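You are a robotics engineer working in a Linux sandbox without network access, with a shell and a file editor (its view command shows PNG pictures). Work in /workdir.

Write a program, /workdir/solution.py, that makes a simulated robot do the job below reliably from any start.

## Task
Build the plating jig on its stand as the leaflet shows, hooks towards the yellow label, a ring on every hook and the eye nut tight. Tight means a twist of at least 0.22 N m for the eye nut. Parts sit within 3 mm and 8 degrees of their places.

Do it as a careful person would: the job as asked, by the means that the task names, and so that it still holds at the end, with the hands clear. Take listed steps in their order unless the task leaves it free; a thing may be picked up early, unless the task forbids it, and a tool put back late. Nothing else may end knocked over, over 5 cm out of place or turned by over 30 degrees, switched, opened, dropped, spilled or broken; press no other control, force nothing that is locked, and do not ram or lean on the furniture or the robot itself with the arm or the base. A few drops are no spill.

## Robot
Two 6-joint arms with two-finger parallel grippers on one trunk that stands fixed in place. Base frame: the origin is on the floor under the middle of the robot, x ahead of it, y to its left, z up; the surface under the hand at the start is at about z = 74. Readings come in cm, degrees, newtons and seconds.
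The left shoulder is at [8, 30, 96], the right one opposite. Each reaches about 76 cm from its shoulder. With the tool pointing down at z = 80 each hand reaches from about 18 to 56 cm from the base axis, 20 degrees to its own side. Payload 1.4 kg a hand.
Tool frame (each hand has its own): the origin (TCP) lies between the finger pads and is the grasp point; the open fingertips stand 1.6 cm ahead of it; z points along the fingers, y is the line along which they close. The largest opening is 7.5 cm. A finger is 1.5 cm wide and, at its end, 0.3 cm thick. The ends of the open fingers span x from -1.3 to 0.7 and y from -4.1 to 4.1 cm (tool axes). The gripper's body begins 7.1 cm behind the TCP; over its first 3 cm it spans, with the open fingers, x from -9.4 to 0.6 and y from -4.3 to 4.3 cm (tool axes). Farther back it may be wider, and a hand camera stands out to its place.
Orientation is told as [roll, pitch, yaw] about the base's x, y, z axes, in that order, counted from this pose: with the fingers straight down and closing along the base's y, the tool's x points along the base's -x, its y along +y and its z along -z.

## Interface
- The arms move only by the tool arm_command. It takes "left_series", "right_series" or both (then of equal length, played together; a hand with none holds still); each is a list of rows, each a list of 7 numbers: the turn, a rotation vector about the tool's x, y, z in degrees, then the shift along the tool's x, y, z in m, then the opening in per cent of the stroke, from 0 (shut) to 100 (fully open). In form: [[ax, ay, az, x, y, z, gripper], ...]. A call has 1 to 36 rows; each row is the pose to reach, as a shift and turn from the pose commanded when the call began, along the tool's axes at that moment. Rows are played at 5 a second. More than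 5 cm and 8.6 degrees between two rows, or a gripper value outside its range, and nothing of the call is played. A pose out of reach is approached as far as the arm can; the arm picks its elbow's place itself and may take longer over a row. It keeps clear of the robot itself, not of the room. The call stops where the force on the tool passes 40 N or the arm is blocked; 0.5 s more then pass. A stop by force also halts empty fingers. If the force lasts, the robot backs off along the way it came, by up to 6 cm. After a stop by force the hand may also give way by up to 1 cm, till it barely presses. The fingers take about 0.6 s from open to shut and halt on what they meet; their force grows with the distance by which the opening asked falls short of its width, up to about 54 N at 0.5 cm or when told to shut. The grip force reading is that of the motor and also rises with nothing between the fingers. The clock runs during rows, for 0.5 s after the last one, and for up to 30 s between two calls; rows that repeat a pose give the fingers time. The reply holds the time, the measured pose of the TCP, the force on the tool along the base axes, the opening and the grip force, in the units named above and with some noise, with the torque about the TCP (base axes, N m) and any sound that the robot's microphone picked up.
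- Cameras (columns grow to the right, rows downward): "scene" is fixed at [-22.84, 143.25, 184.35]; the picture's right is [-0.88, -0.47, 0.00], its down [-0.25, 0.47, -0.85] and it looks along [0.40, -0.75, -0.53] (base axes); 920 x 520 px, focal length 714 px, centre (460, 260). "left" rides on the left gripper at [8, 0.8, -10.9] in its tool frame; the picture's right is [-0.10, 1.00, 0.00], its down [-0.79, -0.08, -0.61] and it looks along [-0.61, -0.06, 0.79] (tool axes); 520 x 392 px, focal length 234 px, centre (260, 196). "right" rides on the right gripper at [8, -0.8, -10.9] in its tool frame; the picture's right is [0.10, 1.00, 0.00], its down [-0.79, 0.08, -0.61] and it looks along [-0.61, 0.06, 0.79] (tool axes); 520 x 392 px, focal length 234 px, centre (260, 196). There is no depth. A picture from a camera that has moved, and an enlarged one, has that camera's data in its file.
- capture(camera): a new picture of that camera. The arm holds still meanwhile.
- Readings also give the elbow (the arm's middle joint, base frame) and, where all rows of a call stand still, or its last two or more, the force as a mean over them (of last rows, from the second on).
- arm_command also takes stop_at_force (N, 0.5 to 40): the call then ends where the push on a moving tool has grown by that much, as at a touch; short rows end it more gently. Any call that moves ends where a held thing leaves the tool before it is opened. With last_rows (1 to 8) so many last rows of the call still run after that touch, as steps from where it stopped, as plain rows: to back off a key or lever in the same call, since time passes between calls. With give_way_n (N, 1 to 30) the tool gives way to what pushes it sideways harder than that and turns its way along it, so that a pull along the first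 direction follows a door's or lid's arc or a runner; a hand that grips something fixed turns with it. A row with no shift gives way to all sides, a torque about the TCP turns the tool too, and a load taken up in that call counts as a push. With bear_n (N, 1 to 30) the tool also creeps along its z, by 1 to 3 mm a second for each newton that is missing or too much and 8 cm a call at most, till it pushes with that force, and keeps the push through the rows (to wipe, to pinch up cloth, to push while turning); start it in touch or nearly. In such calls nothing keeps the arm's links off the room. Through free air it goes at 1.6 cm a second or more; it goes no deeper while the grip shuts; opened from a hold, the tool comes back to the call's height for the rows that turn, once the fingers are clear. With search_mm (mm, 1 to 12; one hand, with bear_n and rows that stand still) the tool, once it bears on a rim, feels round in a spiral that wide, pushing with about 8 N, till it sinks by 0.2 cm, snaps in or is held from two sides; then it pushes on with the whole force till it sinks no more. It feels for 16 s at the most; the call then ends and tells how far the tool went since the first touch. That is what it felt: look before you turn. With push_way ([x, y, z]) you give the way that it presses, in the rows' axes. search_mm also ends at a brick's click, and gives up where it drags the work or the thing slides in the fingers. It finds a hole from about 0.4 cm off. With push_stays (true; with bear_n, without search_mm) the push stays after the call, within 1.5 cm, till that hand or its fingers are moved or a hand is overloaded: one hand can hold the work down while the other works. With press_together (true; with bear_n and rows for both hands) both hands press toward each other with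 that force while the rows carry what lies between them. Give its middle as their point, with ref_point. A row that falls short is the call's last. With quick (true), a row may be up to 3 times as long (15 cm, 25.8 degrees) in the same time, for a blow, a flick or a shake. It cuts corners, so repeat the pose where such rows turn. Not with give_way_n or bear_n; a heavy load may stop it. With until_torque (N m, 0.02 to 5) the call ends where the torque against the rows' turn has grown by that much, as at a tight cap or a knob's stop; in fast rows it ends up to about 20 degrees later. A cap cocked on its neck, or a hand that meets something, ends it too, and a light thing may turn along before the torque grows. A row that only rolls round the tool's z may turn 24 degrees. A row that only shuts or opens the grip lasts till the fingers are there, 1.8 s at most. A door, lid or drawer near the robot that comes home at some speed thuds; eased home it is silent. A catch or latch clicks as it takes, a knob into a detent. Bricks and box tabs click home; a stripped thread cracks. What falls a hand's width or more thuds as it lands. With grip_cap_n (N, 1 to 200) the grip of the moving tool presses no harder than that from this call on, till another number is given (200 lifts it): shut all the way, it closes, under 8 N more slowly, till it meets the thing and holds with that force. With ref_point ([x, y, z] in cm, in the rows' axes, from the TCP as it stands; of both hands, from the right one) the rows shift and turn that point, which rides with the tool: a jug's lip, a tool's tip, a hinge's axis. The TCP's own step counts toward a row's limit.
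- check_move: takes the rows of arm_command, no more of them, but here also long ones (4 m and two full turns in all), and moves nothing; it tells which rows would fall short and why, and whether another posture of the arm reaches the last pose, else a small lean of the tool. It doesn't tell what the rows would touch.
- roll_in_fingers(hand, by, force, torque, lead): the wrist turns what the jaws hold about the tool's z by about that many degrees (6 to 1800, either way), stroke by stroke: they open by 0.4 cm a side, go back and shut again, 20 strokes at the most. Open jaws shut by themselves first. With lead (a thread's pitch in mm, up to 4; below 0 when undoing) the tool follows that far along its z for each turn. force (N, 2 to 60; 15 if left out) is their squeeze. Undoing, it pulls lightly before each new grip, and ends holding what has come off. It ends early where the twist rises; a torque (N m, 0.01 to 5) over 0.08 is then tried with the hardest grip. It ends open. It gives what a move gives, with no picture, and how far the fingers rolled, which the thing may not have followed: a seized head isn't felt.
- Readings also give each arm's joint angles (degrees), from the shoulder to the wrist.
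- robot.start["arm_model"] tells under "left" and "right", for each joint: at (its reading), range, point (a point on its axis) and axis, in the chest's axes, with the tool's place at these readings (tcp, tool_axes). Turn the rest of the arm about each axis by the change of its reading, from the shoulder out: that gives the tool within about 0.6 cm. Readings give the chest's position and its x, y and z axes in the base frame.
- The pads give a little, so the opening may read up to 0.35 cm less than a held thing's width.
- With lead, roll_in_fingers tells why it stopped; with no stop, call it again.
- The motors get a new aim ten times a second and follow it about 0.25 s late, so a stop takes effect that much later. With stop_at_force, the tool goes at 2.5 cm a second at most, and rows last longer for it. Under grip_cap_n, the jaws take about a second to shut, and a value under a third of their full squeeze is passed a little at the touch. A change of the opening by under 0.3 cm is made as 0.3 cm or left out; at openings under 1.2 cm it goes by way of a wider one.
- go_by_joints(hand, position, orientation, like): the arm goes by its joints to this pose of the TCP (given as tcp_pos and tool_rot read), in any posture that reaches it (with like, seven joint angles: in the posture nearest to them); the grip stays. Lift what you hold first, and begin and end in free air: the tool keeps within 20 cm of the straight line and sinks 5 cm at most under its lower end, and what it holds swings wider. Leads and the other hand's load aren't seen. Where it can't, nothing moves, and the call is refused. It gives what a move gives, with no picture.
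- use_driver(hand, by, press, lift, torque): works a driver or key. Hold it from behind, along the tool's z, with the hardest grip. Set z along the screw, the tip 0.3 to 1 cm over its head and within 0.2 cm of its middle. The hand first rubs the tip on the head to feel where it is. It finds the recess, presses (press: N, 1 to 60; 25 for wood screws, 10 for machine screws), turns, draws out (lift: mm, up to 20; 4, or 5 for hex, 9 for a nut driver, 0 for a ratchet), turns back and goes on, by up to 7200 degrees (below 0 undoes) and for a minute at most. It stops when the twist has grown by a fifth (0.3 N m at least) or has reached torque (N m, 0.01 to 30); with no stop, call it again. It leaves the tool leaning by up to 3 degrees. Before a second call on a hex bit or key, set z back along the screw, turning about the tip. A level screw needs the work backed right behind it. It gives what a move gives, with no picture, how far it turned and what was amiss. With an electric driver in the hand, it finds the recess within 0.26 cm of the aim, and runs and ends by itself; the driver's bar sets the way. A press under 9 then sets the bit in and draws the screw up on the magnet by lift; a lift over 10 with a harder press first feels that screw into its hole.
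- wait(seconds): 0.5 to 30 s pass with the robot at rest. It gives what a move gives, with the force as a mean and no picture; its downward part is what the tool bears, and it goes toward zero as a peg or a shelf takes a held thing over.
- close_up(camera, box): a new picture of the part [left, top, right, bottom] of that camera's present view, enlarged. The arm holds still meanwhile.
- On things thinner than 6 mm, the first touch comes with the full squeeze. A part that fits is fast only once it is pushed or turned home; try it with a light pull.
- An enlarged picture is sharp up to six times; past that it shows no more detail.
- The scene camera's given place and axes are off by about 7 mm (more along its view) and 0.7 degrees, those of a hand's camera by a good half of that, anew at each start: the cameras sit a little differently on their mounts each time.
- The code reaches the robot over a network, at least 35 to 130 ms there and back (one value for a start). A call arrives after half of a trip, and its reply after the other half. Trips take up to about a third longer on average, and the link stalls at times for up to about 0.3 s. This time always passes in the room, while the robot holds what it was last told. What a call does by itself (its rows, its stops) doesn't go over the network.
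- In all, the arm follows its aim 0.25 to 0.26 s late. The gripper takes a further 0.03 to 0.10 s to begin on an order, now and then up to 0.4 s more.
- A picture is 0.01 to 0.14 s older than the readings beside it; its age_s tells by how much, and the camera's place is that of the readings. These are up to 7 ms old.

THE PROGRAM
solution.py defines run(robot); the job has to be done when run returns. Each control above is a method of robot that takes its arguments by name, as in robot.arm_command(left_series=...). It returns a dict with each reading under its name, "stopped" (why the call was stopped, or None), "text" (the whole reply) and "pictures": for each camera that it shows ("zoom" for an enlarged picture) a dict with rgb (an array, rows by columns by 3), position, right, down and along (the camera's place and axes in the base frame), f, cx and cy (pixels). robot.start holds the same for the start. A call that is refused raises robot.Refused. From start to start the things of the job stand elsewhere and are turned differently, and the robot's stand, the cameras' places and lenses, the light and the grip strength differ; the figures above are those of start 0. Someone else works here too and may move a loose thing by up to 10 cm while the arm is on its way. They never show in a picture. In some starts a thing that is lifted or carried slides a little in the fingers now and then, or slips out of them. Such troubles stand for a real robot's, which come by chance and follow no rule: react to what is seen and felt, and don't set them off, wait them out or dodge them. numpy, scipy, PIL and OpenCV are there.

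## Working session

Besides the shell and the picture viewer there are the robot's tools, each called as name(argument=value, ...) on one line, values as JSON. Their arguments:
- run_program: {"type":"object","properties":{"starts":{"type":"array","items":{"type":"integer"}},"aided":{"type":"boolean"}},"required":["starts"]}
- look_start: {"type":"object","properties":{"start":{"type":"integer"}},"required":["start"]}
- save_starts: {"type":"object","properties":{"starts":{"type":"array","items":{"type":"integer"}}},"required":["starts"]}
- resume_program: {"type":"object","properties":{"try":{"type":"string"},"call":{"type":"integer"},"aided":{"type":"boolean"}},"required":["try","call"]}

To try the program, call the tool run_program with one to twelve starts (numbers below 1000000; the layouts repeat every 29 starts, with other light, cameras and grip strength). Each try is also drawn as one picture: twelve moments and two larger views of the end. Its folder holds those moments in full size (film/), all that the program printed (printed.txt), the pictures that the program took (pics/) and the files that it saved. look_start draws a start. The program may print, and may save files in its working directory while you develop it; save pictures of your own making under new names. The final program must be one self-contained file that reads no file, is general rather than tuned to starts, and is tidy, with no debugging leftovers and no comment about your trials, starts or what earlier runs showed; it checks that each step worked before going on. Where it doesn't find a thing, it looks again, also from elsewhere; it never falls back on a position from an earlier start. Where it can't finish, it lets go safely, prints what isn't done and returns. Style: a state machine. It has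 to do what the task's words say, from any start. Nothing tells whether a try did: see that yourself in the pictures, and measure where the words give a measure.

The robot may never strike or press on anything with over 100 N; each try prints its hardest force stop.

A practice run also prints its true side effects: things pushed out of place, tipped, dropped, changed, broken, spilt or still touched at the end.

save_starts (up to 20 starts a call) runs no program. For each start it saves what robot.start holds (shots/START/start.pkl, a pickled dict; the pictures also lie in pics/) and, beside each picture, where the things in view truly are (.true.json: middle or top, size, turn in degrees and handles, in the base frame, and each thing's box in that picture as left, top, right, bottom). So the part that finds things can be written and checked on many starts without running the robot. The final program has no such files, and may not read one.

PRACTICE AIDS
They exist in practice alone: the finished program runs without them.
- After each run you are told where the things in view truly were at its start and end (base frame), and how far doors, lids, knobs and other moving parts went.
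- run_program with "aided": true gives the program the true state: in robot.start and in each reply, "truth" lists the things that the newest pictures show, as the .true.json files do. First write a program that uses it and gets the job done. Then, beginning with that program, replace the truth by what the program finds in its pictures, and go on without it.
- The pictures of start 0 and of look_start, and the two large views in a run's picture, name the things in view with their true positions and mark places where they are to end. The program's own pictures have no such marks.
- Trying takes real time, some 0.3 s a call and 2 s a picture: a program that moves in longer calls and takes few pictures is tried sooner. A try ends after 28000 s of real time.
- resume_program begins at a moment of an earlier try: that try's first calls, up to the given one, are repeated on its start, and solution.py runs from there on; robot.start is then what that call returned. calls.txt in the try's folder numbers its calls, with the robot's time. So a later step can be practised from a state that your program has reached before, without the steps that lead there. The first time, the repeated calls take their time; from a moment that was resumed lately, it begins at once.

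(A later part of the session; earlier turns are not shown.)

run_program(starts=[154,155,156,157,158,159,160,161,162,163,164,165], aided=true)

```text
start 154: the program ran to its end; ended at 1037 s after 589 calls; force stops 0; side effects: none; picture: runs/027_start154/film.png
truly, at the start (base frame, cm): spacer tube middle [41.2, 9.6, 77.0], turned -150.0 degrees; hook bar middle [39.1, 45.7, 74.8], turned -76.0 degrees; large ring middle [36.4, -13.7, 77.4], turned -90.0 degrees; large ring middle [40.2, -13.7, 77.4], turned -90.0 degrees; large ring middle [44.4, -13.7, 77.4], turned -90.0 degrees; large ring middle [49.0, -13.7, 77.4], turned -90.0 degrees; spacer tube middle [40.9, 24.9, 77.0], turned -38.0 degrees; hook bar middle [67.4, 37.4, 74.8], turned -97.0 degrees; triangle ring middle [36.2, -21.5, 77.1], turned -90.0 degrees; triangle ring middle [40.4, -21.5, 77.1], turned -90.0 degrees; triangle ring middle [44.6, -21.5, 77.1], turned -90.0 degrees; triangle ring middle [48.8, -21.5, 77.1], turned -90.0 degrees; spacer tube middle [44.6, -4.7, 77.0], turned -8.0 degrees; hook bar middle [50.9, 32.0, 74.8], turned -94.0 degrees; small ring middle [36.0, -29.3, 76.7], turned -90.0 degrees; small ring middle [40.2, -29.3, 76.7], turned -90.0 degrees
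truly, at the end (base frame, cm): hook bar middle [48.4, 8.5, 97.6], turned -90.0 degrees; large ring middle [47.3, 20.5, 80.2], turned 90.0 degrees; large ring middle [46.6, -3.5, 80.2], turned -91.0 degrees; large ring middle [47.1, 12.5, 80.2], turned -91.0 degrees; large ring middle [46.9, 4.5, 80.2], turned -91.0 degrees; spacer tube middle [49.4, 8.5, 86.2], turned -72.0 degrees; hook bar middle [48.4, 8.6, 90.0], turned -91.0 degrees; triangle ring middle [47.2, 20.9, 87.5], turned -94.0 degrees; triangle ring middle [47.2, 12.6, 88.1], turned -89.0 degrees; triangle ring middle [46.7, -3.8, 87.5], turned -91.0 degrees; spacer tube middle [49.5, 8.4, 78.6], turned 10.0 degrees; hook bar middle [48.4, 8.5, 82.4], turned -91.0 degrees; small ring middle [47.0, 12.5, 96.0], turned -91.0 degrees; small ring middle [46.8, 20.5, 96.0], turned -97.0 degrees; small ring middle [47.1, -3.5, 96.0], turned -92.0 degrees; eye nut middle [40.4, 3.3, 74.9], turned 30.0 degrees
[776s] reach: the small ring is not as it was seen
[992s] bring: the nut slipped out
[1037s] Not done: 1 x nut

start 155: the program ran to its end; ended at 1342 s after 747 calls; force stops 2, the hardest at 149 N; side effects: none; picture: runs/027_start155/film.png
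truly, at the start (base frame, cm): spacer tube middle [42.6, 1.1, 77.0], turned 115.0 degrees; hook bar middle [34.8, 42.3, 74.8], turned 56.0 degrees; large ring middle [41.4, -8.7, 77.4], turned -90.0 degrees; large ring middle [45.2, -8.7, 77.4], turned -90.0 degrees; large ring middle [49.4, -8.7, 77.4], turned -90.0 degrees; large ring middle [54.0, -8.7, 77.4], turned -90.0 degrees; spacer tube middle [68.2, 21.7, 77.0], turned 58.0 degrees; hook bar middle [49.8, 48.1, 74.8], turned 94.0 degrees; triangle ring middle [41.2, -16.5, 77.1], turned -90.0 degrees; triangle ring middle [45.4, -16.5, 77.1], turned -90.0 degrees; triangle ring middle [49.6, -16.5, 77.1], turned -90.0 degrees; triangle ring middle [53.8, -16.5, 77.1], turned -90.0 degrees; spacer tube middle [55.7, 24.4, 77.0], turned 60.0 degrees; hook bar middle [61.4, 48.4, 74.8], turned 97.0 degrees; small ring middle [41.0, -24.3, 76.7], turned -90.0 degrees; small ring middle [45.2, -24.3, 76.7], turned -90.0 degrees
truly, at the end (base frame, cm): spacer tube middle [54.5, 13.6, 86.2], turned 104.0 degrees; hook bar middle [53.3, 13.6, 82.4], turned -90.0 degrees; large ring middle [51.9, 25.6, 80.1], turned -86.0 degrees; large ring middle [51.9, 1.6, 80.2], turned -89.0 degrees; large ring middle [51.7, 17.6, 80.2], turned -90.0 degrees; large ring middle [51.9, 9.6, 80.2], turned -90.0 degrees; spacer tube middle [54.4, 13.5, 93.8], turned 84.0 degrees; hook bar middle [53.4, 13.5, 90.0], turned -90.0 degrees; triangle ring middle [52.1, 25.2, 87.5], turned 88.0 degrees; triangle ring middle [52.1, 17.5, 88.1], turned -87.0 degrees; triangle ring middle [51.9, 9.5, 88.1], turned -87.0 degrees; triangle ring middle [52.0, 1.0, 87.5], turned -75.0 degrees; spacer tube middle [54.4, 13.5, 78.6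], turned 98.0 degrees; hook bar middle [53.4, 13.5, 97.6], turned -91.0 degrees; small ring middle [51.9, 17.6, 96.0], turned -91.0 degrees; small ring middle [52.2, 25.6, 96.0], turned -97.0 degrees
[284s] reach: the large ring does not show before the hand
[289s] reach: the large ring does not show before the hand
[293s] reach: the large ring does not show before the hand
[1013s] reach: the small ring is not as it was seen
[1037s] grasp: the fingers did not get round the small ring
[1342s] Not done: 1 x nut

start 156: the program ran to its end; ended at 1346 s after 718 calls; force stops 0; side effects: none; picture: runs/027_start156/film.png
truly, at the start (base frame, cm): spacer tube middle [73.0, 22.2, 77.0], turned 0.0 degrees; hook bar middle [29.4, 41.6, 74.8], turned 72.0 degrees; large ring middle [36.4, -8.7, 77.4], turned -90.0 degrees; large ring middle [40.2, -8.7, 77.4], turned -90.0 degrees; large ring middle [44.4, -8.7, 77.4], turned -90.0 degrees; large ring middle [49.0, -8.7, 77.4], turned -90.0 degrees; spacer tube middle [39.3, 14.1, 77.0], turned 78.0 degrees; hook bar middle [41.7, 37.9, 74.8], turned -83.0 degrees; triangle ring middle [36.2, -16.5, 77.1], turned -90.0 degrees; triangle ring middle [40.4, -16.5, 77.1], turned -90.0 degrees; triangle ring middle [44.6, -16.5, 77.1], turned -90.0 degrees; triangle ring middle [48.8, -16.5, 77.1], turned -90.0 degrees; spacer tube middle [26.4, -5.4, 77.0], turned -121.0 degrees; hook bar middle [65.8, 42.1, 74.8], turned 14.0 degrees; small ring middle [36.0, -24.3, 76.7], turned -90.0 degrees; small ring middle [40.2, -24.3, 76.7], turned -90.0 degrees
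truly, at the end (base frame, cm): spacer tube middle [49.5, 13.4, 78.6], turned 14.0 degrees; hook bar middle [48.3, 13.6, 90.0], turned -92.0 degrees; large ring middle [47.1, 25.4, 80.1], turned 91.0 degrees; large ring middle [46.8, 17.4, 80.1], turned -90.0 degrees; large ring middle [46.9, 1.5, 80.1], turned -91.0 degrees; large ring middle [46.7, 9.5, 80.2], turned -89.0 degrees; spacer tube middle [49.4, 13.5, 93.8], turned 171.0 degrees; hook bar middle [48.3, 13.4, 82.4], turned -90.0 degrees; triangle ring middle [47.2, 17.6, 88.1], turned -89.0 degrees; triangle ring middle [47.4, 25.7, 88.1], turned -90.0 degrees; triangle ring middle [46.8, 9.6, 88.1], turned -93.0 degrees; triangle ring middle [46.6, 1.3, 87.5], turned -92.0 degrees; spacer tube middle [49.6, 13.5, 86.2], turned -12.0 degrees; hook bar middle [48.4, 13.6, 97.6], turned -93.0 degrees; small ring middle [47.4, 17.6, 96.0], turned 87.0 degrees; small ring middle [47.8, 25.6, 96.0], turned -93.0 degrees
[760s] reach: the bar is not as it was seen
[762s] reach: the bar is not as it was seen
[1346s] The jig is built.

start 157: the program ran to its end; ended at 1460 s after 750 calls; force stops 0; side effects: none; picture: runs/027_start157/film.png
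truly, at the start (base frame, cm): spacer tube middle [35.0, 10.4, 77.0], turned 158.0 degrees; hook bar middle [38.4, 34.4, 74.8], turned -110.0 degrees; large ring middle [46.4, -18.7, 77.4], turned -90.0 degrees; large ring middle [50.2, -18.7, 77.4], turned -90.0 degrees; large ring middle [54.4, -18.7, 77.4], turned -90.0 degrees; large ring middle [59.0, -18.7, 77.4], turned -90.0 degrees; spacer tube middle [44.7, -9.9, 77.0], turned -166.0 degrees; hook bar middle [50.4, 29.5, 74.8], turned -90.0 degrees; triangle ring middle [46.2, -26.5, 77.1], turned -90.0 degrees; triangle ring middle [50.4, -26.5, 77.1], turned -90.0 degrees; triangle ring middle [54.6, -26.5, 77.1], turned -90.0 degrees; triangle ring middle [58.8, -26.5, 77.1], turned -90.0 degrees; spacer tube middle [52.4, -9.1, 77.0], turned 173.0 degrees; hook bar middle [69.9, 24.0, 74.8], turned -77.0 degrees; small ring middle [46.0, -34.3, 76.7], turned -90.0 degrees; small ring middle [50.2, -34.3, 76.7], turned -90.0 degrees
truly, at the end (base frame, cm): spacer tube middle [59.4, 3.5, 93.8], turned -150.0 degrees; hook bar middle [58.4, 3.6, 90.0], turned -95.0 degrees; large ring middle [56.9, 15.5, 80.1], turned -91.0 degrees; large ring middle [57.1, 7.5, 80.2], turned -92.0 degrees; large ring middle [56.9, -8.5, 80.2], turned -92.0 degrees; large ring middle [56.9, -0.5, 80.1], turned -91.0 degrees; spacer tube middle [59.5, 3.5, 86.2], turned -127.0 degrees; hook bar middle [58.4, 3.5, 97.6], turned -94.0 degrees; triangle ring middle [57.7, 15.4, 87.5], turned 92.0 degrees; triangle ring middle [56.9, -0.3, 88.1], turned -91.0 degrees; triangle ring middle [56.2, -8.6, 87.5], turned -97.0 degrees; triangle ring middle [57.1, 8.1, 87.5], turned 82.0 degrees; spacer tube middle [59.5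, 3.5, 78.6], turned -109.0 degrees; hook bar middle [58.4, 3.5, 82.4], turned -91.0 degrees; small ring middle [56.6, -0.4, 96.0], turned 85.0 degrees; small ring middle [56.2, -8.3, 96.0], turned 88.0 degrees
[147s] reach: the large ring is not as it was seen
[762s] reach: the small ring is not as it was seen
[817s] reach: the small ring is not as it was seen
[1089s] reach: the nut is not as it was seen
[1104s] lift: the nut slipped out
[1460s] The jig is built.

start 158: the program ran to its end; ended at 1403 s after 750 calls; force stops 0; side effects: none; picture: runs/027_start158/film.png
truly, at the start (base frame, cm): spacer tube middle [30.1, -17.4, 77.0], turned 142.0 degrees; hook bar middle [38.2, 36.4, 74.8], turned 90.0 degrees; large ring middle [41.4, -18.7, 77.4], turned -90.0 degrees; large ring middle [45.2, -18.7, 77.4], turned -90.0 degrees; large ring middle [49.4, -18.7, 77.4], turned -90.0 degrees; large ring middle [54.0, -18.7, 77.4], turned -90.0 degrees; spacer tube middle [66.5, 5.3, 77.0], turned 57.0 degrees; hook bar middle [48.6, 34.6, 74.8], turned -91.0 degrees; triangle ring middle [41.2, -26.5, 77.1], turned -90.0 degrees; triangle ring middle [45.4, -26.5, 77.1], turned -90.0 degrees; triangle ring middle [49.6, -26.5, 77.1], turned -90.0 degrees; triangle ring middle [53.8, -26.5, 77.1], turned -90.0 degrees; spacer tube middle [35.6, 0.4, 77.0], turned -11.0 degrees; hook bar middle [72.7, 22.5, 74.8], turned 166.0 degrees; small ring middle [41.0, -34.3, 76.7], turned -90.0 degrees; small ring middle [45.2, -34.3, 76.7], turned -90.0 degrees
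truly, at the end (base frame, cm): spacer tube middle [54.5, 3.5, 86.2], turned -140.0 degrees; hook bar middle [53.4, 3.5, 90.0], turned -90.0 degrees; large ring middle [51.8, 15.4, 80.1], turned 93.0 degrees; large ring middle [52.0, 7.4, 80.2], turned -90.0 degrees; large ring middle [51.9, -8.5, 80.2], turned 89.0 degrees; large ring middle [52.1, -0.5, 80.1], turned -90.0 degrees; spacer tube middle [54.4, 3.5, 78.6], turned 98.0 degrees; hook bar middle [53.3, 3.5, 82.4], turned -90.0 degrees; triangle ring middle [51.9, 7.1, 87.5], turned 90.0 degrees; triangle ring middle [51.8, 15.9, 87.5], turned -98.0 degrees; triangle ring middle [51.9, -8.8, 87.5], turned 90.0 degrees; triangle ring middle [52.0, -0.5, 88.1], turned -91.0 degrees; spacer tube middle [54.5, 3.5, 93.8], turned 62.0 degrees; hook bar middle [53.4, 3.5, 97.6], turned -90.0 degrees; small ring middle [52.1, 7.5, 96.0], turned -93.0 degrees; small ring middle [52.0, -0.5, 96.0], turned -92.0 degrees
[190s] reach: the large ring does not show before the hand
[868s] reach: the small ring is not as it was seen
[1402s] The jig is built.

start 159: the program ran to its end; ended at 1545 s after 766 calls; force stops 0; side effects: none; picture: runs/027_start159/film.png
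truly, at the start (base frame, cm): spacer tube middle [36.0, 31.5, 77.0], turned 58.0 degrees; hook bar middle [24.9, 27.5, 74.8], turned -109.0 degrees; large ring middle [31.4, -3.7, 77.4], turned -90.0 degrees; large ring middle [35.2, -3.7, 77.4], turned -90.0 degrees; large ring middle [39.4, -3.7, 77.4], turned -90.0 degrees; large ring middle [44.0, -3.7, 77.4], turned -90.0 degrees; spacer tube middle [43.7, 4.7, 77.0], turned -9.0 degrees; hook bar middle [37.4, 49.6, 74.8], turned -89.0 degrees; triangle ring middle [31.2, -11.5, 77.1], turned -90.0 degrees; triangle ring middle [35.4, -11.5, 77.1], turned -90.0 degrees; triangle ring middle [39.6, -11.5, 77.1], turned -90.0 degrees; triangle ring middle [43.8, -11.5, 77.1], turned -90.0 degrees; spacer tube middle [55.1, 17.5, 77.0], turned -171.0 degrees; hook bar middle [49.6, 42.5, 74.8], turned 111.0 degrees; small ring middle [31.0, -19.3, 76.7], turned -90.0 degrees; small ring middle [35.2, -19.3, 76.7], turned -90.0 degrees
truly, at the end (base frame, cm): spacer tube middle [44.5, 18.5, 86.2], turned 106.0 degrees; hook bar middle [43.4, 18.6, 90.0], turned -96.0 degrees; large ring middle [42.0, 22.5, 80.2], turned 90.0 degrees; large ring middle [42.2, 30.5, 80.2], turned 89.0 degrees; large ring middle [41.7, 6.6, 80.1], turned -91.0 degrees; large ring middle [41.9, 14.5, 80.1], turned -91.0 degrees; spacer tube middle [44.4, 18.5, 78.6], turned 3.0 degrees; hook bar middle [43.3, 18.5, 82.4], turned -91.0 degrees; triangle ring middle [42.1, 22.4, 87.5], turned 83.0 degrees; triangle ring middle [41.8, 14.7, 88.1], turned -94.0 degrees; triangle ring middle [40.6, 6.5, 87.5], turned -95.0 degrees; triangle ring middle [43.3, 31.1, 87.5], turned -97.0 degrees; spacer tube middle [44.4, 18.5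, 93.8], turned -124.0 degrees; hook bar middle [43.4, 18.6, 97.6], turned -97.0 degrees; small ring middle [42.5, 22.8, 96.0], turned 80.0 degrees; small ring middle [43.4, 30.7, 96.0], turned 84.0 degrees
[690s] hang: the triangle ring does not show before its hook
[1007s] going to look: the arm did not get there: out of its reach
[1545s] The jig is built.

start 160: the program ran to its end; ended at 1349 s after 727 calls; force stops 4, the hardest at 40 N; side effects: none; picture: runs/027_start160/film.png
truly, at the start (base frame, cm): spacer tube middle [35.3, 34.0, 77.0], turned -108.0 degrees; hook bar middle [25.4, 46.2, 74.8], turned 87.0 degrees; large ring middle [36.4, 1.3, 77.4], turned -90.0 degrees; large ring middle [40.2, 1.3, 77.4], turned -90.0 degrees; large ring middle [44.4, 1.3, 77.4], turned -90.0 degrees; large ring middle [49.0, 1.3, 77.4], turned -90.0 degrees; spacer tube middle [23.1, 25.3, 77.0], turned -18.0 degrees; hook bar middle [45.9, 57.3, 74.8], turned -79.0 degrees; triangle ring middle [36.2, -6.5, 77.1], turned -90.0 degrees; triangle ring middle [40.4, -6.5, 77.1], turned -90.0 degrees; triangle ring middle [44.6, -6.5, 77.1], turned -90.0 degrees; triangle ring middle [48.8, -6.5, 77.1], turned -90.0 degrees; spacer tube middle [41.5, 35.7, 77.0], turned 107.0 degrees; hook bar middle [60.5, 44.7, 74.8], turned 110.0 degrees; small ring middle [36.0, -14.3, 76.7], turned -90.0 degrees; small ring middle [40.2, -14.3, 76.7], turned -90.0 degrees
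truly, at the end (base frame, cm): spacer tube middle [49.5, 23.4, 78.6], turned -175.0 degrees; hook bar middle [23.8, 42.4, 74.8], turned 87.0 degrees; large ring middle [47.1, 11.5, 80.1], turned -92.0 degrees; large ring middle [46.9, 27.5, 80.2], turned 88.0 degrees; large ring middle [46.8, 35.4, 80.1], turned 92.0 degrees; large ring middle [46.9, 19.4, 80.1], turned -89.0 degrees; spacer tube middle [49.5, 23.6, 93.8], turned 161.0 degrees; hook bar middle [48.3, 23.5, 82.4], turned -90.0 degrees; triangle ring middle [47.5, 18.9, 87.5], turned 98.0 degrees; triangle ring middle [46.6, 27.2, 88.1], turned -80.0 degrees; triangle ring middle [45.7, 35.1, 88.1], turned 94.0 degrees; triangle ring middle [48.6, 10.9, 87.5], turned -85.0 degrees; spacer tube middle [49.4, 23.5, 86.2], turned 139.0 degrees; hook bar middle [48.4, 23.4, 90.0], turned -83.0 degrees; small ring middle [36.0, -14.3, 76.7], turned -90.0 degrees; small ring middle [40.2, -14.3, 76.7], turned -90.0 degrees
[214s] hang: the large ring did not go over its hook
[482s] reach: the bar is not as it was seen
[497s] grasp: the bar is not between the fingers
[514s] grasp: the bar is not between the fingers
[533s] grasp: the bar is not between the fingers
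[552s] grasp: the bar is not between the fingers
[735s] reach: the triangle ring is not as it was seen
[749s] reach: a pose is out of reach
[815s] reach: the triangle ring does not show before the hand
[939s] grasp: the fingers did not get round the triangle ring
[953s] grasp: the fingers did not get round the triangle ring
[971s] grasp: the fingers did not get round the triangle ring
[989s] grasp: the fingers did not get round the triangle ring
[1202s] grasp: the bar is not between the fingers
[1219s] grasp: the bar is not between the fingers
[1237s] grasp: the bar is not between the fingers
[1255s] grasp: the bar is not between the fingers
[1273s] grasp: the bar is not between the fingers
[1291s] grasp: the bar is not between the fingers
[1312s] grasp: the bar is not between the fingers
[1349s] Not done: 1 x bar, 1 x washer, 1 x nut

start 161: the program ran to its end; ended at 1548 s after 834 calls; force stops 0; side effects: none; picture: runs/027_start161/film.png
truly, at the start (base frame, cm): spacer tube middle [37.8, 5.9, 77.0], turned -139.0 degrees; hook bar middle [41.4, 33.8, 74.8], turned 104.0 degrees; large ring middle [46.4, -18.7, 77.4], turned -90.0 degrees; large ring middle [50.2, -18.7, 77.4], turned -90.0 degrees; large ring middle [54.4, -18.7, 77.4], turned -90.0 degrees; large ring middle [59.0, -18.7, 77.4], turned -90.0 degrees; spacer tube middle [51.2, 7.3, 77.0], turned 135.0 degrees; hook bar middle [51.6, 29.2, 74.8], turned -90.0 degrees; triangle ring middle [46.2, -26.5, 77.1], turned -90.0 degrees; triangle ring middle [50.4, -26.5, 77.1], turned -90.0 degrees; triangle ring middle [54.6, -26.5, 77.1], turned -90.0 degrees; triangle ring middle [58.8, -26.5, 77.1], turned -90.0 degrees; spacer tube middle [38.5, 13.2, 77.0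], turned 39.0 degrees; hook bar middle [71.2, 20.8, 74.8], turned -19.0 degrees; small ring middle [46.0, -34.3, 76.7], turned -90.0 degrees; small ring middle [50.2, -34.3, 76.7], turned -90.0 degrees
truly, at the end (base frame, cm): spacer tube middle [59.5, 3.4, 86.2], turned -63.0 degrees; hook bar middle [58.4, 3.5, 90.0], turned -90.0 degrees; large ring middle [57.6, 15.5, 80.2], turned -92.0 degrees; large ring middle [57.1, 7.5, 80.1], turned -91.0 degrees; large ring middle [56.3, -8.4, 80.1], turned -88.0 degrees; spacer tube middle [59.5, 3.5, 93.8], turned 165.0 degrees; hook bar middle [58.3, 3.5, 82.4], turned -92.0 degrees; triangle ring middle [57.1, -8.9, 87.5], turned 90.0 degrees; triangle ring middle [57.2, 15.2, 87.5], turned 90.0 degrees; triangle ring middle [57.1, 7.9, 87.5], turned 90.0 degrees; spacer tube middle [59.5, 3.4, 78.6], turned 100.0 degrees; hook bar middle [58.4, 3.5, 97.6], turned -92.0 degrees; small ring middle [56.9, -0.5, 95.9], turned -92.0 degrees; small ring middle [57.4, 15.6, 96.0], turned -92.0 degrees; small ring middle [56.6, -8.4, 96.0], turned -92.0 degrees; small ring middle [57.2, 7.6, 96.0], turned -93.0 degrees
[399s] lift: the bar slipped out
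[534s] reach: the triangle ring is not as it was seen
[545s] reach: the triangle ring is not as it was seen
[1129s] thread: the washer does not go down the post
[1163s] thread: the washer does not go down the post
[1548s] The jig is built.

start 162: the program ran to its end; ended at 1515 s after 786 calls; force stops 0; side effects: none; picture: runs/027_start162/film.png
truly, at the start (base frame, cm): spacer tube middle [62.0, 25.3, 77.0], turned 76.0 degrees; hook bar middle [30.6, 41.2, 74.8], turned -83.0 degrees; large ring middle [36.4, -8.7, 77.4], turned -90.0 degrees; large ring middle [40.2, -8.7, 77.4], turned -90.0 degrees; large ring middle [44.4, -8.7, 77.4], turned -90.0 degrees; large ring middle [49.0, -8.7, 77.4], turned -90.0 degrees; spacer tube middle [31.9, 7.7, 77.0], turned -12.0 degrees; hook bar middle [43.3, 41.1, 74.8], turned 104.0 degrees; triangle ring middle [36.2, -16.5, 77.1], turned -90.0 degrees; triangle ring middle [40.4, -16.5, 77.1], turned -90.0 degrees; triangle ring middle [44.6, -16.5, 77.1], turned -90.0 degrees; triangle ring middle [48.8, -16.5, 77.1], turned -90.0 degrees; spacer tube middle [33.7, 17.5, 77.0], turned -59.0 degrees; hook bar middle [60.4, 45.3, 74.8], turned 95.0 degrees; small ring middle [36.0, -24.3, 76.7], turned -90.0 degrees; small ring middle [40.2, -24.3, 76.7], turned -90.0 degrees
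truly, at the end (base frame, cm): spacer tube middle [49.4, 13.5, 78.6], turned 79.0 degrees; hook bar middle [48.4, 13.5, 82.4], turned -91.0 degrees; large ring middle [47.3, 25.5, 80.1], turned 88.0 degrees; large ring middle [47.1, 17.5, 80.2], turned -91.0 degrees; large ring middle [46.8, 1.5, 80.1], turned -92.0 degrees; large ring middle [47.0, 9.4, 80.1], turned -91.0 degrees; spacer tube middle [49.4, 13.5, 93.8], turned 93.0 degrees; hook bar middle [48.4, 13.5, 90.0], turned -91.0 degrees; triangle ring middle [47.1, 17.5, 88.1], turned -88.0 degrees; triangle ring middle [47.2, 25.8, 87.5], turned -93.0 degrees; triangle ring middle [47.1, 9.5, 88.1], turned -95.0 degrees; triangle ring middle [46.7, 1.0, 87.5], turned -87.0 degrees; spacer tube middle [49.5, 13.4, 86.2], turned 18.0 degrees; hook bar middle [48.4, 13.5, 97.6], turned -92.0 degrees; small ring middle [47.5, 25.6, 96.0], turned -93.0 degrees; small ring middle [47.2, 17.6, 95.9], turned 88.0 degrees
[1179s] reach: the nut does not show before the hand
[1514s] The jig is built.

start 163: the program ran to its end; ended at 1599 s after 833 calls; force stops 0; side effects: none; picture: runs/027_start163/film.png
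truly, at the start (base frame, cm): spacer tube middle [45.5, -2.9, 77.0], turned 4.0 degrees; hook bar middle [36.8, 32.4, 74.8], turned -90.0 degrees; large ring middle [41.4, -13.7, 77.4], turned -90.0 degrees; large ring middle [45.2, -13.7, 77.4], turned -90.0 degrees; large ring middle [49.4, -13.7, 77.4], turned -90.0 degrees; large ring middle [54.0, -13.7, 77.4], turned -90.0 degrees; spacer tube middle [30.8, 37.8, 77.0], turned 22.0 degrees; hook bar middle [51.7, 41.9, 74.8], turned 94.0 degrees; triangle ring middle [41.2, -21.5, 77.1], turned -90.0 degrees; triangle ring middle [45.4, -21.5, 77.1], turned -90.0 degrees; triangle ring middle [49.6, -21.5, 77.1], turned -90.0 degrees; triangle ring middle [53.8, -21.5, 77.1], turned -90.0 degrees; spacer tube middle [37.9, 1.3, 77.0], turned 119.0 degrees; hook bar middle [67.1, 31.9, 74.8], turned 60.0 degrees; small ring middle [41.0, -29.3, 76.7], turned -90.0 degrees; small ring middle [45.2, -29.3, 76.7], turned -90.0 degrees
truly, at the end (base frame, cm): spacer tube middle [54.5, 8.4, 86.2], turned 73.0 degrees; hook bar middle [53.3, 8.6, 82.4], turned -91.0 degrees; large ring middle [52.2, 20.6, 80.2], turned 88.0 degrees; large ring middle [52.3, 12.6, 80.2], turned -91.0 degrees; large ring middle [51.7, -3.4, 80.1], turned -91.0 degrees; large ring middle [52.1, 4.5, 80.1], turned -91.0 degrees; spacer tube middle [54.4, 8.4, 93.8], turned -69.0 degrees; hook bar middle [53.4, 8.5, 90.0], turned -92.0 degrees; triangle ring middle [52.3, 12.5, 88.1], turned -90.0 degrees; triangle ring middle [52.7, 20.9, 87.5], turned -92.0 degrees; triangle ring middle [51.6, -3.9, 87.5], turned 88.0 degrees; triangle ring middle [40.1, 1.4, 74.2], turned -135.0 degrees; spacer tube middle [54.5, 8.5, 78.6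], turned -148.0 degrees; hook bar middle [53.4, 8.5, 97.6], turned -91.0 degrees; small ring middle [52.4, 20.5, 95.9], turned -93.0 degrees; small ring middle [51.7, -3.5, 95.9], turned -91.0 degrees
[693s] hang: a pose is out of reach
[693s] backing out: a pose is out of reach
[711s] reach: the triangle ring is not as it was seen
[719s] hang: the triangle ring does not show before its hook
[723s] hang: the triangle ring does not show before its hook
[741s] reach: the triangle ring does not show before the hand
[761s] reach: the triangle ring does not show before the hand
[778s] reach: the triangle ring does not show before the hand
[820s] check: the triangle ring does not show where it was put
[1114s] hang: the small ring did not go over its hook
[1598s] Not done: 1 x triangle ring

start 164: the program ran to its end; ended at 1325 s after 697 calls; force stops 0; side effects: none; picture: runs/027_start164/film.png
truly, at the start (base frame, cm): spacer tube middle [33.7, 28.6, 77.0], turned -69.0 degrees; hook bar middle [30.9, 47.0, 74.8], turned -92.0 degrees; large ring middle [36.4, -3.7, 77.4], turned -90.0 degrees; large ring middle [40.2, -3.7, 77.4], turned -90.0 degrees; large ring middle [44.4, -3.7, 77.4], turned -90.0 degrees; large ring middle [49.0, -3.7, 77.4], turned -90.0 degrees; spacer tube middle [36.9, 21.8, 77.0], turned -63.0 degrees; hook bar middle [48.1, 43.5, 74.8], turned 78.0 degrees; triangle ring middle [36.2, -11.5, 77.1], turned -90.0 degrees; triangle ring middle [40.4, -11.5, 77.1], turned -90.0 degrees; triangle ring middle [44.6, -11.5, 77.1], turned -90.0 degrees; triangle ring middle [48.8, -11.5, 77.1], turned -90.0 degrees; spacer tube middle [30.2, -8.2, 77.0], turned -65.0 degrees; hook bar middle [72.3, 32.8,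 74.8], turned -78.0 degrees; small ring middle [36.0, -19.3, 76.7], turned -90.0 degrees; small ring middle [40.2, -19.3, 76.7], turned -90.0 degrees
truly, at the end (base frame, cm): spacer tube middle [49.4, 18.5, 93.8], turned -19.0 degrees; hook bar middle [48.4, 18.5, 90.0], turned -91.0 degrees; large ring middle [48.8, 6.2, 80.1], turned -83.0 degrees; large ring middle [45.3, 30.0, 80.1], turned 99.0 degrees; large ring middle [46.4, 22.1, 80.2], turned -83.0 degrees; large ring middle [47.7, 14.2, 80.1], turned -84.0 degrees; spacer tube middle [49.5, 18.5, 86.2], turned -104.0 degrees; hook bar middle [48.4, 18.6, 97.6], turned -93.0 degrees; triangle ring middle [47.2, 30.9, 87.5], turned -89.0 degrees; triangle ring middle [47.2, 22.5, 88.1], turned -88.0 degrees; triangle ring middle [47.2, 14.4, 88.1], turned -92.0 degrees; triangle ring middle [46.8, 6.1, 87.5], turned -90.0 degrees; spacer tube middle [49.4, 18.5, 78.6], turned 29.0 degrees; hook bar middle [48.4, 18.4, 82.4], turned -83.0 degrees; small ring middle [47.1, 22.6, 96.0], turned -91.0 degrees; small ring middle [47.6, 30.6, 96.0], turned -95.0 degrees
[97s] reach: the bar is not as it was seen
[808s] reach: the small ring is not as it was seen
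[1325s] The jig is built.

start 165: the program ran to its end; ended at 1651 s after 890 calls; force stops 0; side effects: none; picture: runs/027_start165/film.png
truly, at the start (base frame, cm): spacer tube middle [40.7, 4.0, 77.0], turned -80.0 degrees; hook bar middle [36.5, 40.0, 74.8], turned -79.0 degrees; large ring middle [46.4, -8.7, 77.4], turned -90.0 degrees; large ring middle [50.2, -8.7, 77.4], turned -90.0 degrees; large ring middle [54.4, -8.7, 77.4], turned -90.0 degrees; large ring middle [59.0, -8.7, 77.4], turned -90.0 degrees; spacer tube middle [46.9, 44.4, 77.0], turned 164.0 degrees; hook bar middle [59.5, 27.2, 74.8], turned 1.0 degrees; triangle ring middle [46.2, -16.5, 77.1], turned -90.0 degrees; triangle ring middle [50.4, -16.5, 77.1], turned -90.0 degrees; triangle ring middle [54.6, -16.5, 77.1], turned -90.0 degrees; triangle ring middle [58.8, -16.5, 77.1], turned -90.0 degrees; spacer tube middle [45.9, 2.2, 77.0], turned -1.0 degrees; hook bar middle [74.9, 47.5, 74.8], turned -65.0 degrees; small ring middle [46.0, -24.3, 76.7], turned -90.0 degrees; small ring middle [50.2, -24.3, 76.7], turned -90.0 degrees
truly, at the end (base frame, cm): spacer tube middle [59.5, 13.5, 78.6], turned -13.0 degrees; hook bar middle [58.4, 13.5, 97.6], turned -91.0 degrees; large ring middle [57.0, 25.6, 80.1], turned -91.0 degrees; large ring middle [57.3, 17.5, 80.2], turned -91.0 degrees; large ring middle [57.0, 1.4, 80.1], turned -92.0 degrees; large ring middle [57.0, 9.6, 80.1], turned -92.0 degrees; spacer tube middle [59.5, 13.5, 93.8], turned 146.0 degrees; hook bar middle [58.4, 13.5, 90.0], turned -91.0 degrees; triangle ring middle [56.9, 17.2, 87.5], turned 93.0 degrees; triangle ring middle [56.5, 1.2, 87.5], turned 93.0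 degrees; triangle ring middle [57.2, 25.3, 87.5], turned 92.0 degrees; triangle ring middle [56.8, 9.9, 87.5], turned 84.0 degrees; spacer tube middle [59.4, 13.5, 86.2], turned 66.0 degrees; hook bar middle [58.4, 13.5, 82.4], turned -91.0 degrees; small ring middle [57.4, 25.6, 96.0], turned 89.0 degrees; small ring middle [57.0, 9.5, 95.9], turned -90.0 degrees
[107s] grasp: the bar is not between the fingers
[1114s] thread: the washer does not go down the post
[1142s] thread: the washer does not go down the post
[1169s] thread: the washer does not go down the post
[1198s] thread: the washer does not go down the post
[1651s] The jig is built.
```

```bash
cd /workdir; cat /tmp/ctx.sh; grep -n "" runs/027_start154/log.txt | awk -F'[][]' '{split($2,a,"s"); if (a[1]+0>=965) print}' | cut -c1-220 | head -120
```

```text
#!/bin/bash
# run time before after
f=/workdir/runs/$1/log.txt; n=$(grep -n "^\[$2s .*!!" $f | head -1 | cut -d: -f1); echo "=== $1 $2"; sed -n "$((n-$3)),$((n+$4))p" $f | grep -v "== \(recover\|choose\|reach\|grasp\|release\|bring\)" | cut -c1-150 | sed 's/  */ /g'
922:[965s c527]   mv l 7 at [ 49.1    8.79 102.5 ] miss [ 0.11  0.04 -0.02] 0.3 F [4.9, -2.2, 1.8] w 2.46 56.6
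923:[968s c528]   mv l 9 at [ 48.99   8.78 102.42] miss [-0.    0.05 -0.1 ] 0.2 F [4.5, -3.6, 1.4] w 2.46 56.9
924:[968s c529]   p229 l f702 stand ok q0.97 n33 s0 [-0.09  0.08  0.2   0.03 -0.04 -0.01]
925:[968s c529]   p229 l f702 washer ok q0.92 n48 s0 [ 0.04 -0.02 -0.01 -0.03  0.03  0.04]
926:[971s c530]   mv l 9 at [ 49.05   8.78 101.14] miss [0.09 0.03 0.21] 0.2 F [4.2, -1.6, 2.1] w 2.46 56.7
927:[971s c530] == slide cpu 102
928:[972s c531]   mv l 4 at [ 49.01   8.74 100.33] miss [0.06 0.   0.2 ] 0.4 F [3.9, -1.4, 2.5] w 2.46 57.1
929:[972s c531] == release cpu 102
930:[974s c532]   grip (4.1, 3) 4.06 0.1
931:[976s c533]   mv l 7 at [ 46.6    9.82 103.21] miss [ 0.04 -0.02 -0.1 ] 0.2 F [3.8, -1.2, 1.5] w 4.06 0.1
932:[976s c533] == check cpu 102
933:[976s c534]   p230 l f980 stand ok q0.96 n25 s0 [-0.05  0.01  0.09 -0.01 -0.01 -0.01]
934:[976s c534]   p230 l f980 washer ok q0.86 n57 s1 [ 0.06  0.01  0.12 -0.03 -1.11  0.13]
935:[976s c534] == choose cpu 102
936:[976s c534]   plan left nut [35.6   9.27 73.99] z [ 0.52  0.38 -0.77] cost 0.00 w 0.7 to [49.58  8.46 99.59]
937:[976s c534] == reach cpu 103
938:[981s c535]   mv l 16 at [33.44  7.7  80.8 ] miss [ 0.01  0.01 -0.06] 0.4 F [0.1, 0.5, 1.3] w 2.66 0.1
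939:[981s c536]   p231 l f757 nut ok q0.92 n118 s1 [ 0.14  0.31 -0.08 -0.05 -0.07  1.84]
940:[981s c536] == grasp cpu 103
941:[983s c537]   mv l 5 at [34.55  8.93 78.82] miss [-0.03  0.13 -0.01] 0.5 F [-0.7, -0.3, 1.5] w 2.66 0.0
942:[983s c538]   p232 l f678 nut ok q0.90 n128 s1 [ 0.18  0.03 -0.03 -0.11 -0.13 -0.04]
943:[985s c539]   mv l 6 at [35.3   9.4  77.71] miss [-0.08 -0.06  0.02] 0.4 F [-0.4, 0.2, 1.8] w 2.66 0.1
944:[986s c540]   grip (0, 4) 0.61 57.3
945:[986s c540] == lift cpu 103
946:[988s c541]   mv l 6 at [35.28  9.44 80.62] miss [-0.07  0.05 -0.08] 0.5 F [0.6, -0.6, -3.5] w 0.61 57.2
947:[988s c542]   p233 l f643 nut ok q0.96 n99 s0 [ 0.07  0.04 -0.03  0.11 -0.18  0.12]
948:[988s c542] == bring cpu 103
949:[991s c543] STOPPED stopped in row 5 (left hand): the held thing left the tool; the commanded pose is now the measured one
950:[992s c544]   grip (2.0, 3) 1.98 0.0
951:[992s c544] !! bring: the nut slipped out
952:[992s c544] == recover cpu 103
953:[992s c544] == choose cpu 103
954:[992s c544] == search cpu 103
955:[997s c546]   mv l 17 at [ 18.65  37.18 104.35] miss [-0.02 -0.03  0.  ] 0.3 F [1.6, -1.1, 2.3] w 1.98 0.0
956:[1002s c548]   mv r 17 at [33.51 -5.64 98.74] miss [-0.08  0.17 -0.08] 0.3 F [-3.1, -3.2, -2.8] w 1.66 0.0
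957:[1002s c549]   p234 r f234 stand NO q0.76 n29 s1 [ 0.06  0.18 -0.47 -0.13  0.11  0.08]
958:[1002s c549]   p234 r f234 bar NO q0.83 n35 s0 [-0.09  0.04 -0.13 -0.11  0.12  0.13]
959:[1002s c549]   p234 r f234 bar NO q0.96 n26 s1 [-0.06  0.07 -0.15 -0.36  0.08  0.26]
960:[1002s c549]   p234 r f234 bar NO q1.00 n23 s2 [ 0.27  0.08 -0.38 -0.27  0.01 -0.4 ]
961:[1002s c549]   p234 r f234 tube NO q0.00 n2 s0 [0. 0. 0. 0. 0. 0.]
962:[1002s c549]   p234 r f234 tube NO q0.00 n3 s0 [0. 0. 0. 0. 0. 0.]
963:[1002s c549]   p234 r f234 tube NO q0.00 n0 s0 [0. 0. 0. 0. 0. 0.]
964:[1002s c550]   p235 r f1168 nut NO q0.17 n65 s3 [ 0.58  0.89 -0.35  0.03  0.01 22.05]
965:[1002s c551]   p236 r f1159 nut NO q0.19 n108 s5 [ 0.92  0.2  -0.43 -0.14 -0.25 34.49]
966:[1002s c552]   p237 r f1159 nut NO q0.17 n99 s1 [-0.49 -0.41  0.05  7.04  0.64 -0.44]
967:[1002s c553]   p238 r f1168 nut NO q0.24 n113 s3 [-0.24 -0.77  0.04 10.11 -2.   -6.7 ]
968:[1002s c554]   p239 r f1168 nut NO q0.21 n63 s2 [-0.1  -0.84 -0.56 -0.37  0.29 -4.08]
969:[1002s c555]   p240 r f1159 nut NO q0.65 n152 s14 [-0.48 -0.62  1.69  1.14 -1.4  -3.39]
970:[1002s c556]   p241 r f1168 nut NO q0.16 n117 s4 [ -1.28   0.16   0.07   0.01   0.07 -24.3 ]
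971:[1002s c557]   p242 r f1168 nut NO q0.63 n147 s8 [-0.76 -0.76  1.31  0.85 -0.66 11.47]
972:[1002s c558]   p243 r f234 stand NO q0.86 n29 s2 [ 0.23  0.19 -0.54 -0.14  0.04  0.03]
973:[1002s c558]   p243 r f234 bar NO q0.83 n35 s0 [-0.09  0.02 -0.14 -0.12  0.12  0.13]
974:[1002s c558]   p243 r f234 bar NO q0.96 n27 s1 [-0.08  0.04 -0.17 -0.35  0.12  0.3 ]
975:[1002s c558]   p243 r f234 bar NO q1.00 n23 s2 [ 0.26  0.06 -0.37 -0.32  0.03 -0.42]
976:[1002s c558]   p243 r f234 tube NO q0.00 n2 s0 [0. 0. 0. 0. 0. 0.]
977:[1002s c558]   p243 r f234 tube NO q0.00 n3 s0 [0. 0. 0. 0. 0. 0.]
978:[1002s c558]   p243 r f234 tube NO q0.00 n0 s0 [0. 0. 0. 0. 0. 0.]
979:[1002s c559]   p244 r f1168 nut NO q0.17 n66 s2 [ 0.56  0.85 -0.21  0.07 -0.02 12.99]
980:[1002s c560]   p245 r f1168 nut NO q0.25 n101 s3 [ 1.14  0.04 -0.51 -0.33  0.05 26.76]
981:[1002s c561]   p246 r f1168 nut NO q0.21 n100 s1 [-0.36 -0.42 -0.08 -7.28 -0.66 -5.37]
982:[1002s c562]   p247 r f1168 nut NO q0.30 n71 s3 [-0.59 -0.09  0.1  15.3  -9.37 -0.18]
983:[1002s c563]   p248 r f1168 nut NO q0.15 n135 s2 [-0.85  0.32  0.42 -0.2   1.42 -7.64]
984:[1002s c564]   p249 r f1168 nut ok q0.68 n155 s15 [-0.46 -0.55  1.75  1.23 -1.4  -5.54]
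985:[1002s c564] == choose cpu 106
986:[1002s c564] == rethink cpu 106
987:[1002s c564] == choose cpu 106
988:[1002s c564] == rethink cpu 106
989:[1002s c564] == choose cpu 106
990:[1002s c564] == rethink cpu 107
991:[1002s c564] == choose cpu 107
992:[1002s c564] == rethink cpu 107
993:[1002s c564] == choose cpu 107
994:[1002s c564] == give_up cpu 107
995:[1002s c564] == choose cpu 107
996:[1002s c564] == inspect cpu 107
997:[1010s c565]   mv r 9 at [34.36 -7.84 96.53] miss [ 0.08 -0.06  0.08] 0.1 F [3.0, 2.3, 2.0] w 1.66 0.1
998:[1010s c566]   p250 r f1168 bar ok q0.83 n173 s1 [ 0.27 -0.02 -0.19 -0.06 -0.03 -0.12]
999:[1010s c566]   p250 r f1168 large ring ok q0.89 n161 s1 [ 0.08  0.13 -0.12 -0.24 -0.61 -0.48]
1000:[1010s c567]   p251 r f1125 bar ok q0.86 n97 s1 [ 0.02  0.08 -0.11 -0.19  0.37  0.15]
1001:[1010s c567]   p251 r f1125 triangle ring ok q0.69 n145 s0 [ 0.19  0.07 -0.11 -1.24 -0.44 -0.04]
1002:[1012s c568]   mv r 5 at [ 37.63  -7.2  104.86] miss [-0.02  0.19  0.33] 0.4 F [0.0, 0.3, -2.0] w 1.66 0.0
1003:[1012s c569]   p252 r f1066 bar ok q0.86 n202 s1 [0.09 0.1  0.05 0.07 0.42 0.19]
1004:[1012s c569]   p252 r f1066 small ring ok q0.93 n139 s0 [-0.04  0.02  0.06  0.06  0.11 -1.03]
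1005:[1015s c570]   mv r 6 at [34.95 -2.65 93.86] miss [ 0.08 -0.12 -0.07] 0.1 F [0.2, 0.6, 1.5] w 1.66 0.1
1006:[1015s c571]   p253 r f1090 bar ok q0.88 n245 s0 [ 0.05  0.14 -0.07 -0.09  0.22 -0.09]
1007:[1015s c571]   p253 r f1090 large ring ok q0.93 n151 s1 [ 0.24  0.11 -0.08 -0.19 -0.94 -0.09]
1008:[1015s c572]   p254 r f1090 bar ok q0.80 n110 s2 [ 0.02  0.02 -0.1  -0.15  0.38 -0.27]
1009:[1015s c572]   p254 r f1090 triangle ring ok q0.74 n110 s1 [ 0.17  0.01  0.02 -0.15 -2.41 -3.82]
1010:[1018s c573]   mv r 6 at [ 38.38  -1.06 102.92] miss [-0.04  0.12  0.04] 0.1 F [-0.9, -0.6, -2.4] w 1.66 0.1
1011:[1018s c574]   p255 r f1018 bar ok q0.88 n270 s1 [-0.   -0.03  0.06  0.02  0.44 -0.43]
1012:[1018s c574]   p255 r f1018 small ring ok q0.91 n130 s0 [-0.02 -0.03  0.01 -0.15  1.03 -1.93]
1013:[1021s c575]   mv l 13 at [32.89 22.18 94.55] miss [ 0.07 -0.01 -0.03] 0.3 F [0.1, 0.2, 2.8] w 1.98 0.0
1014:[1021s c576]   p256 l f1168 bar ok q0.88 n258 s0 [-0.01 -0.01 -0.12  0.06  0.16 -0.1 ]
1015:[1021s c576]   p256 l f1168 large ring ok q0.83 n153 s1 [ 0.25 -0.12 -0.05 -0.08 -0.61 -0.1 ]
1016:[1021s c577]   p257 l f1159 bar ok q0.79 n136 s1 [-0.1   0.    0.04  0.05  0.29  0.13]
1017:[1021s c577]   p257 l f1159 triangle ring ok q0.79 n117 s4 [0.05 0.06 0.17 0.97 1.4  5.71]
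1018:[1024s c578]   mv l 6 at [ 37.12  18.86 102.47] miss [-0.06  0.11 -0.05] 0.2 F [-0.1, 1.0, -2.2] w 1.98 0.2
1019:[1024s c579]   p258 l f1065 bar ok q0.78 n280 s1 [-0.1  -0.04  0.12 -0.1  -0.26  0.19]
1020:[1024s c579]   p258 l f1065 small ring ok q0.93 n138 s1 [-0.05  0.08  0.07  0.04 -1.51 -1.45]
1021:[1027s c580]   mv l 6 at [35.13 25.14 92.6 ] miss [-0.04  0.08  0.08] 0.2 F [0.5, -0.4, 1.0] w 1.98 0.0
1022:[1027s c581]   p259 l f1065 bar ok q0.86 n187 s1 [ 0.    0.08 -0.17 -0.02  0.03 -0.25]
1023:[1027s c581]   p259 l f1065 large ring ok q0.83 n170 s1 [ 0.22  0.    0.01  0.13 -0.32  1.24]
1024:[1027s c582]   p260 l f1053 bar ok q0.90 n78 s0 [-0.05  0.03  0.    0.19 -0.05 -0.22]
1025:[1027s c582]   p260 l f1053 triangle ring ok q0.69 n122 s0 [ 0.17 -0.04 -0.02  1.35 -0.49  0.43]
1026:[1030s c583]   mv l 6 at [ 38.08  23.41 102.22] miss [-0.03 -0.11 -0.03] 0.4 F [-0.9, 0.7, -2.2] w 1.98 0.0
1027:[1030s c584]   p261 l f974 bar ok q0.71 n199 s12 [-1.39  0.33  0.29 -0.   10.17  0.01]
1028:[1030s c584]   p261 l f974 small ring ok q0.91 n150 s8 [ 0.91  0.06 -0.55 -0.77 -8.43 -1.56]
1029:[1030s c584] == choose cpu 111
1030:[1030s c584] == finish cpu 111
1031:[1033s c585]   mv l 11 at [ 18.64  37.22 104.38] miss [-0.08 -0.02  0.03] 0.2 F [0.2, -0.6, -2.4] w 1.98 0.0
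1032:[1037s c586]   mv r 16 at [ 18.64 -37.93 104.68] miss [ 0.02 -0.02  0.08] 0.2 F [1.4, 0.7, 1.9] w 1.66 0.1
1033:[1037s c586] !! Not done: 1 x nut
1034:[1037s c586] stand [49.08  8.49 74.04 -0.06  0.67  0.12] 
1035:[1037s c586] leaflet [ 60.6   -9.66  74.1   -0.08  -0.11 -10.91] 
1036:[1037s c586] tube [49.22  8.5  86.25  0.07  0.96 -0.05] 
1037:[1037s c586] tube [49.13  8.44 78.73  0.13  0.34  0.08] 
1038:[1037s c586] tube [49.31  8.51 93.83  0.33  0.14  0.11] 
1039:[1037s c586] bar [49.37  8.54 89.24  0.11  1.05 -1.2 ] 
1040:[1037s c586] washer [49.38  8.53 98.72 -0.02 -0.21  0.18] 
1041:[1037s c586] rack [ 42.49 -21.6   74.01  -0.15  -0.13   0.15] 
```

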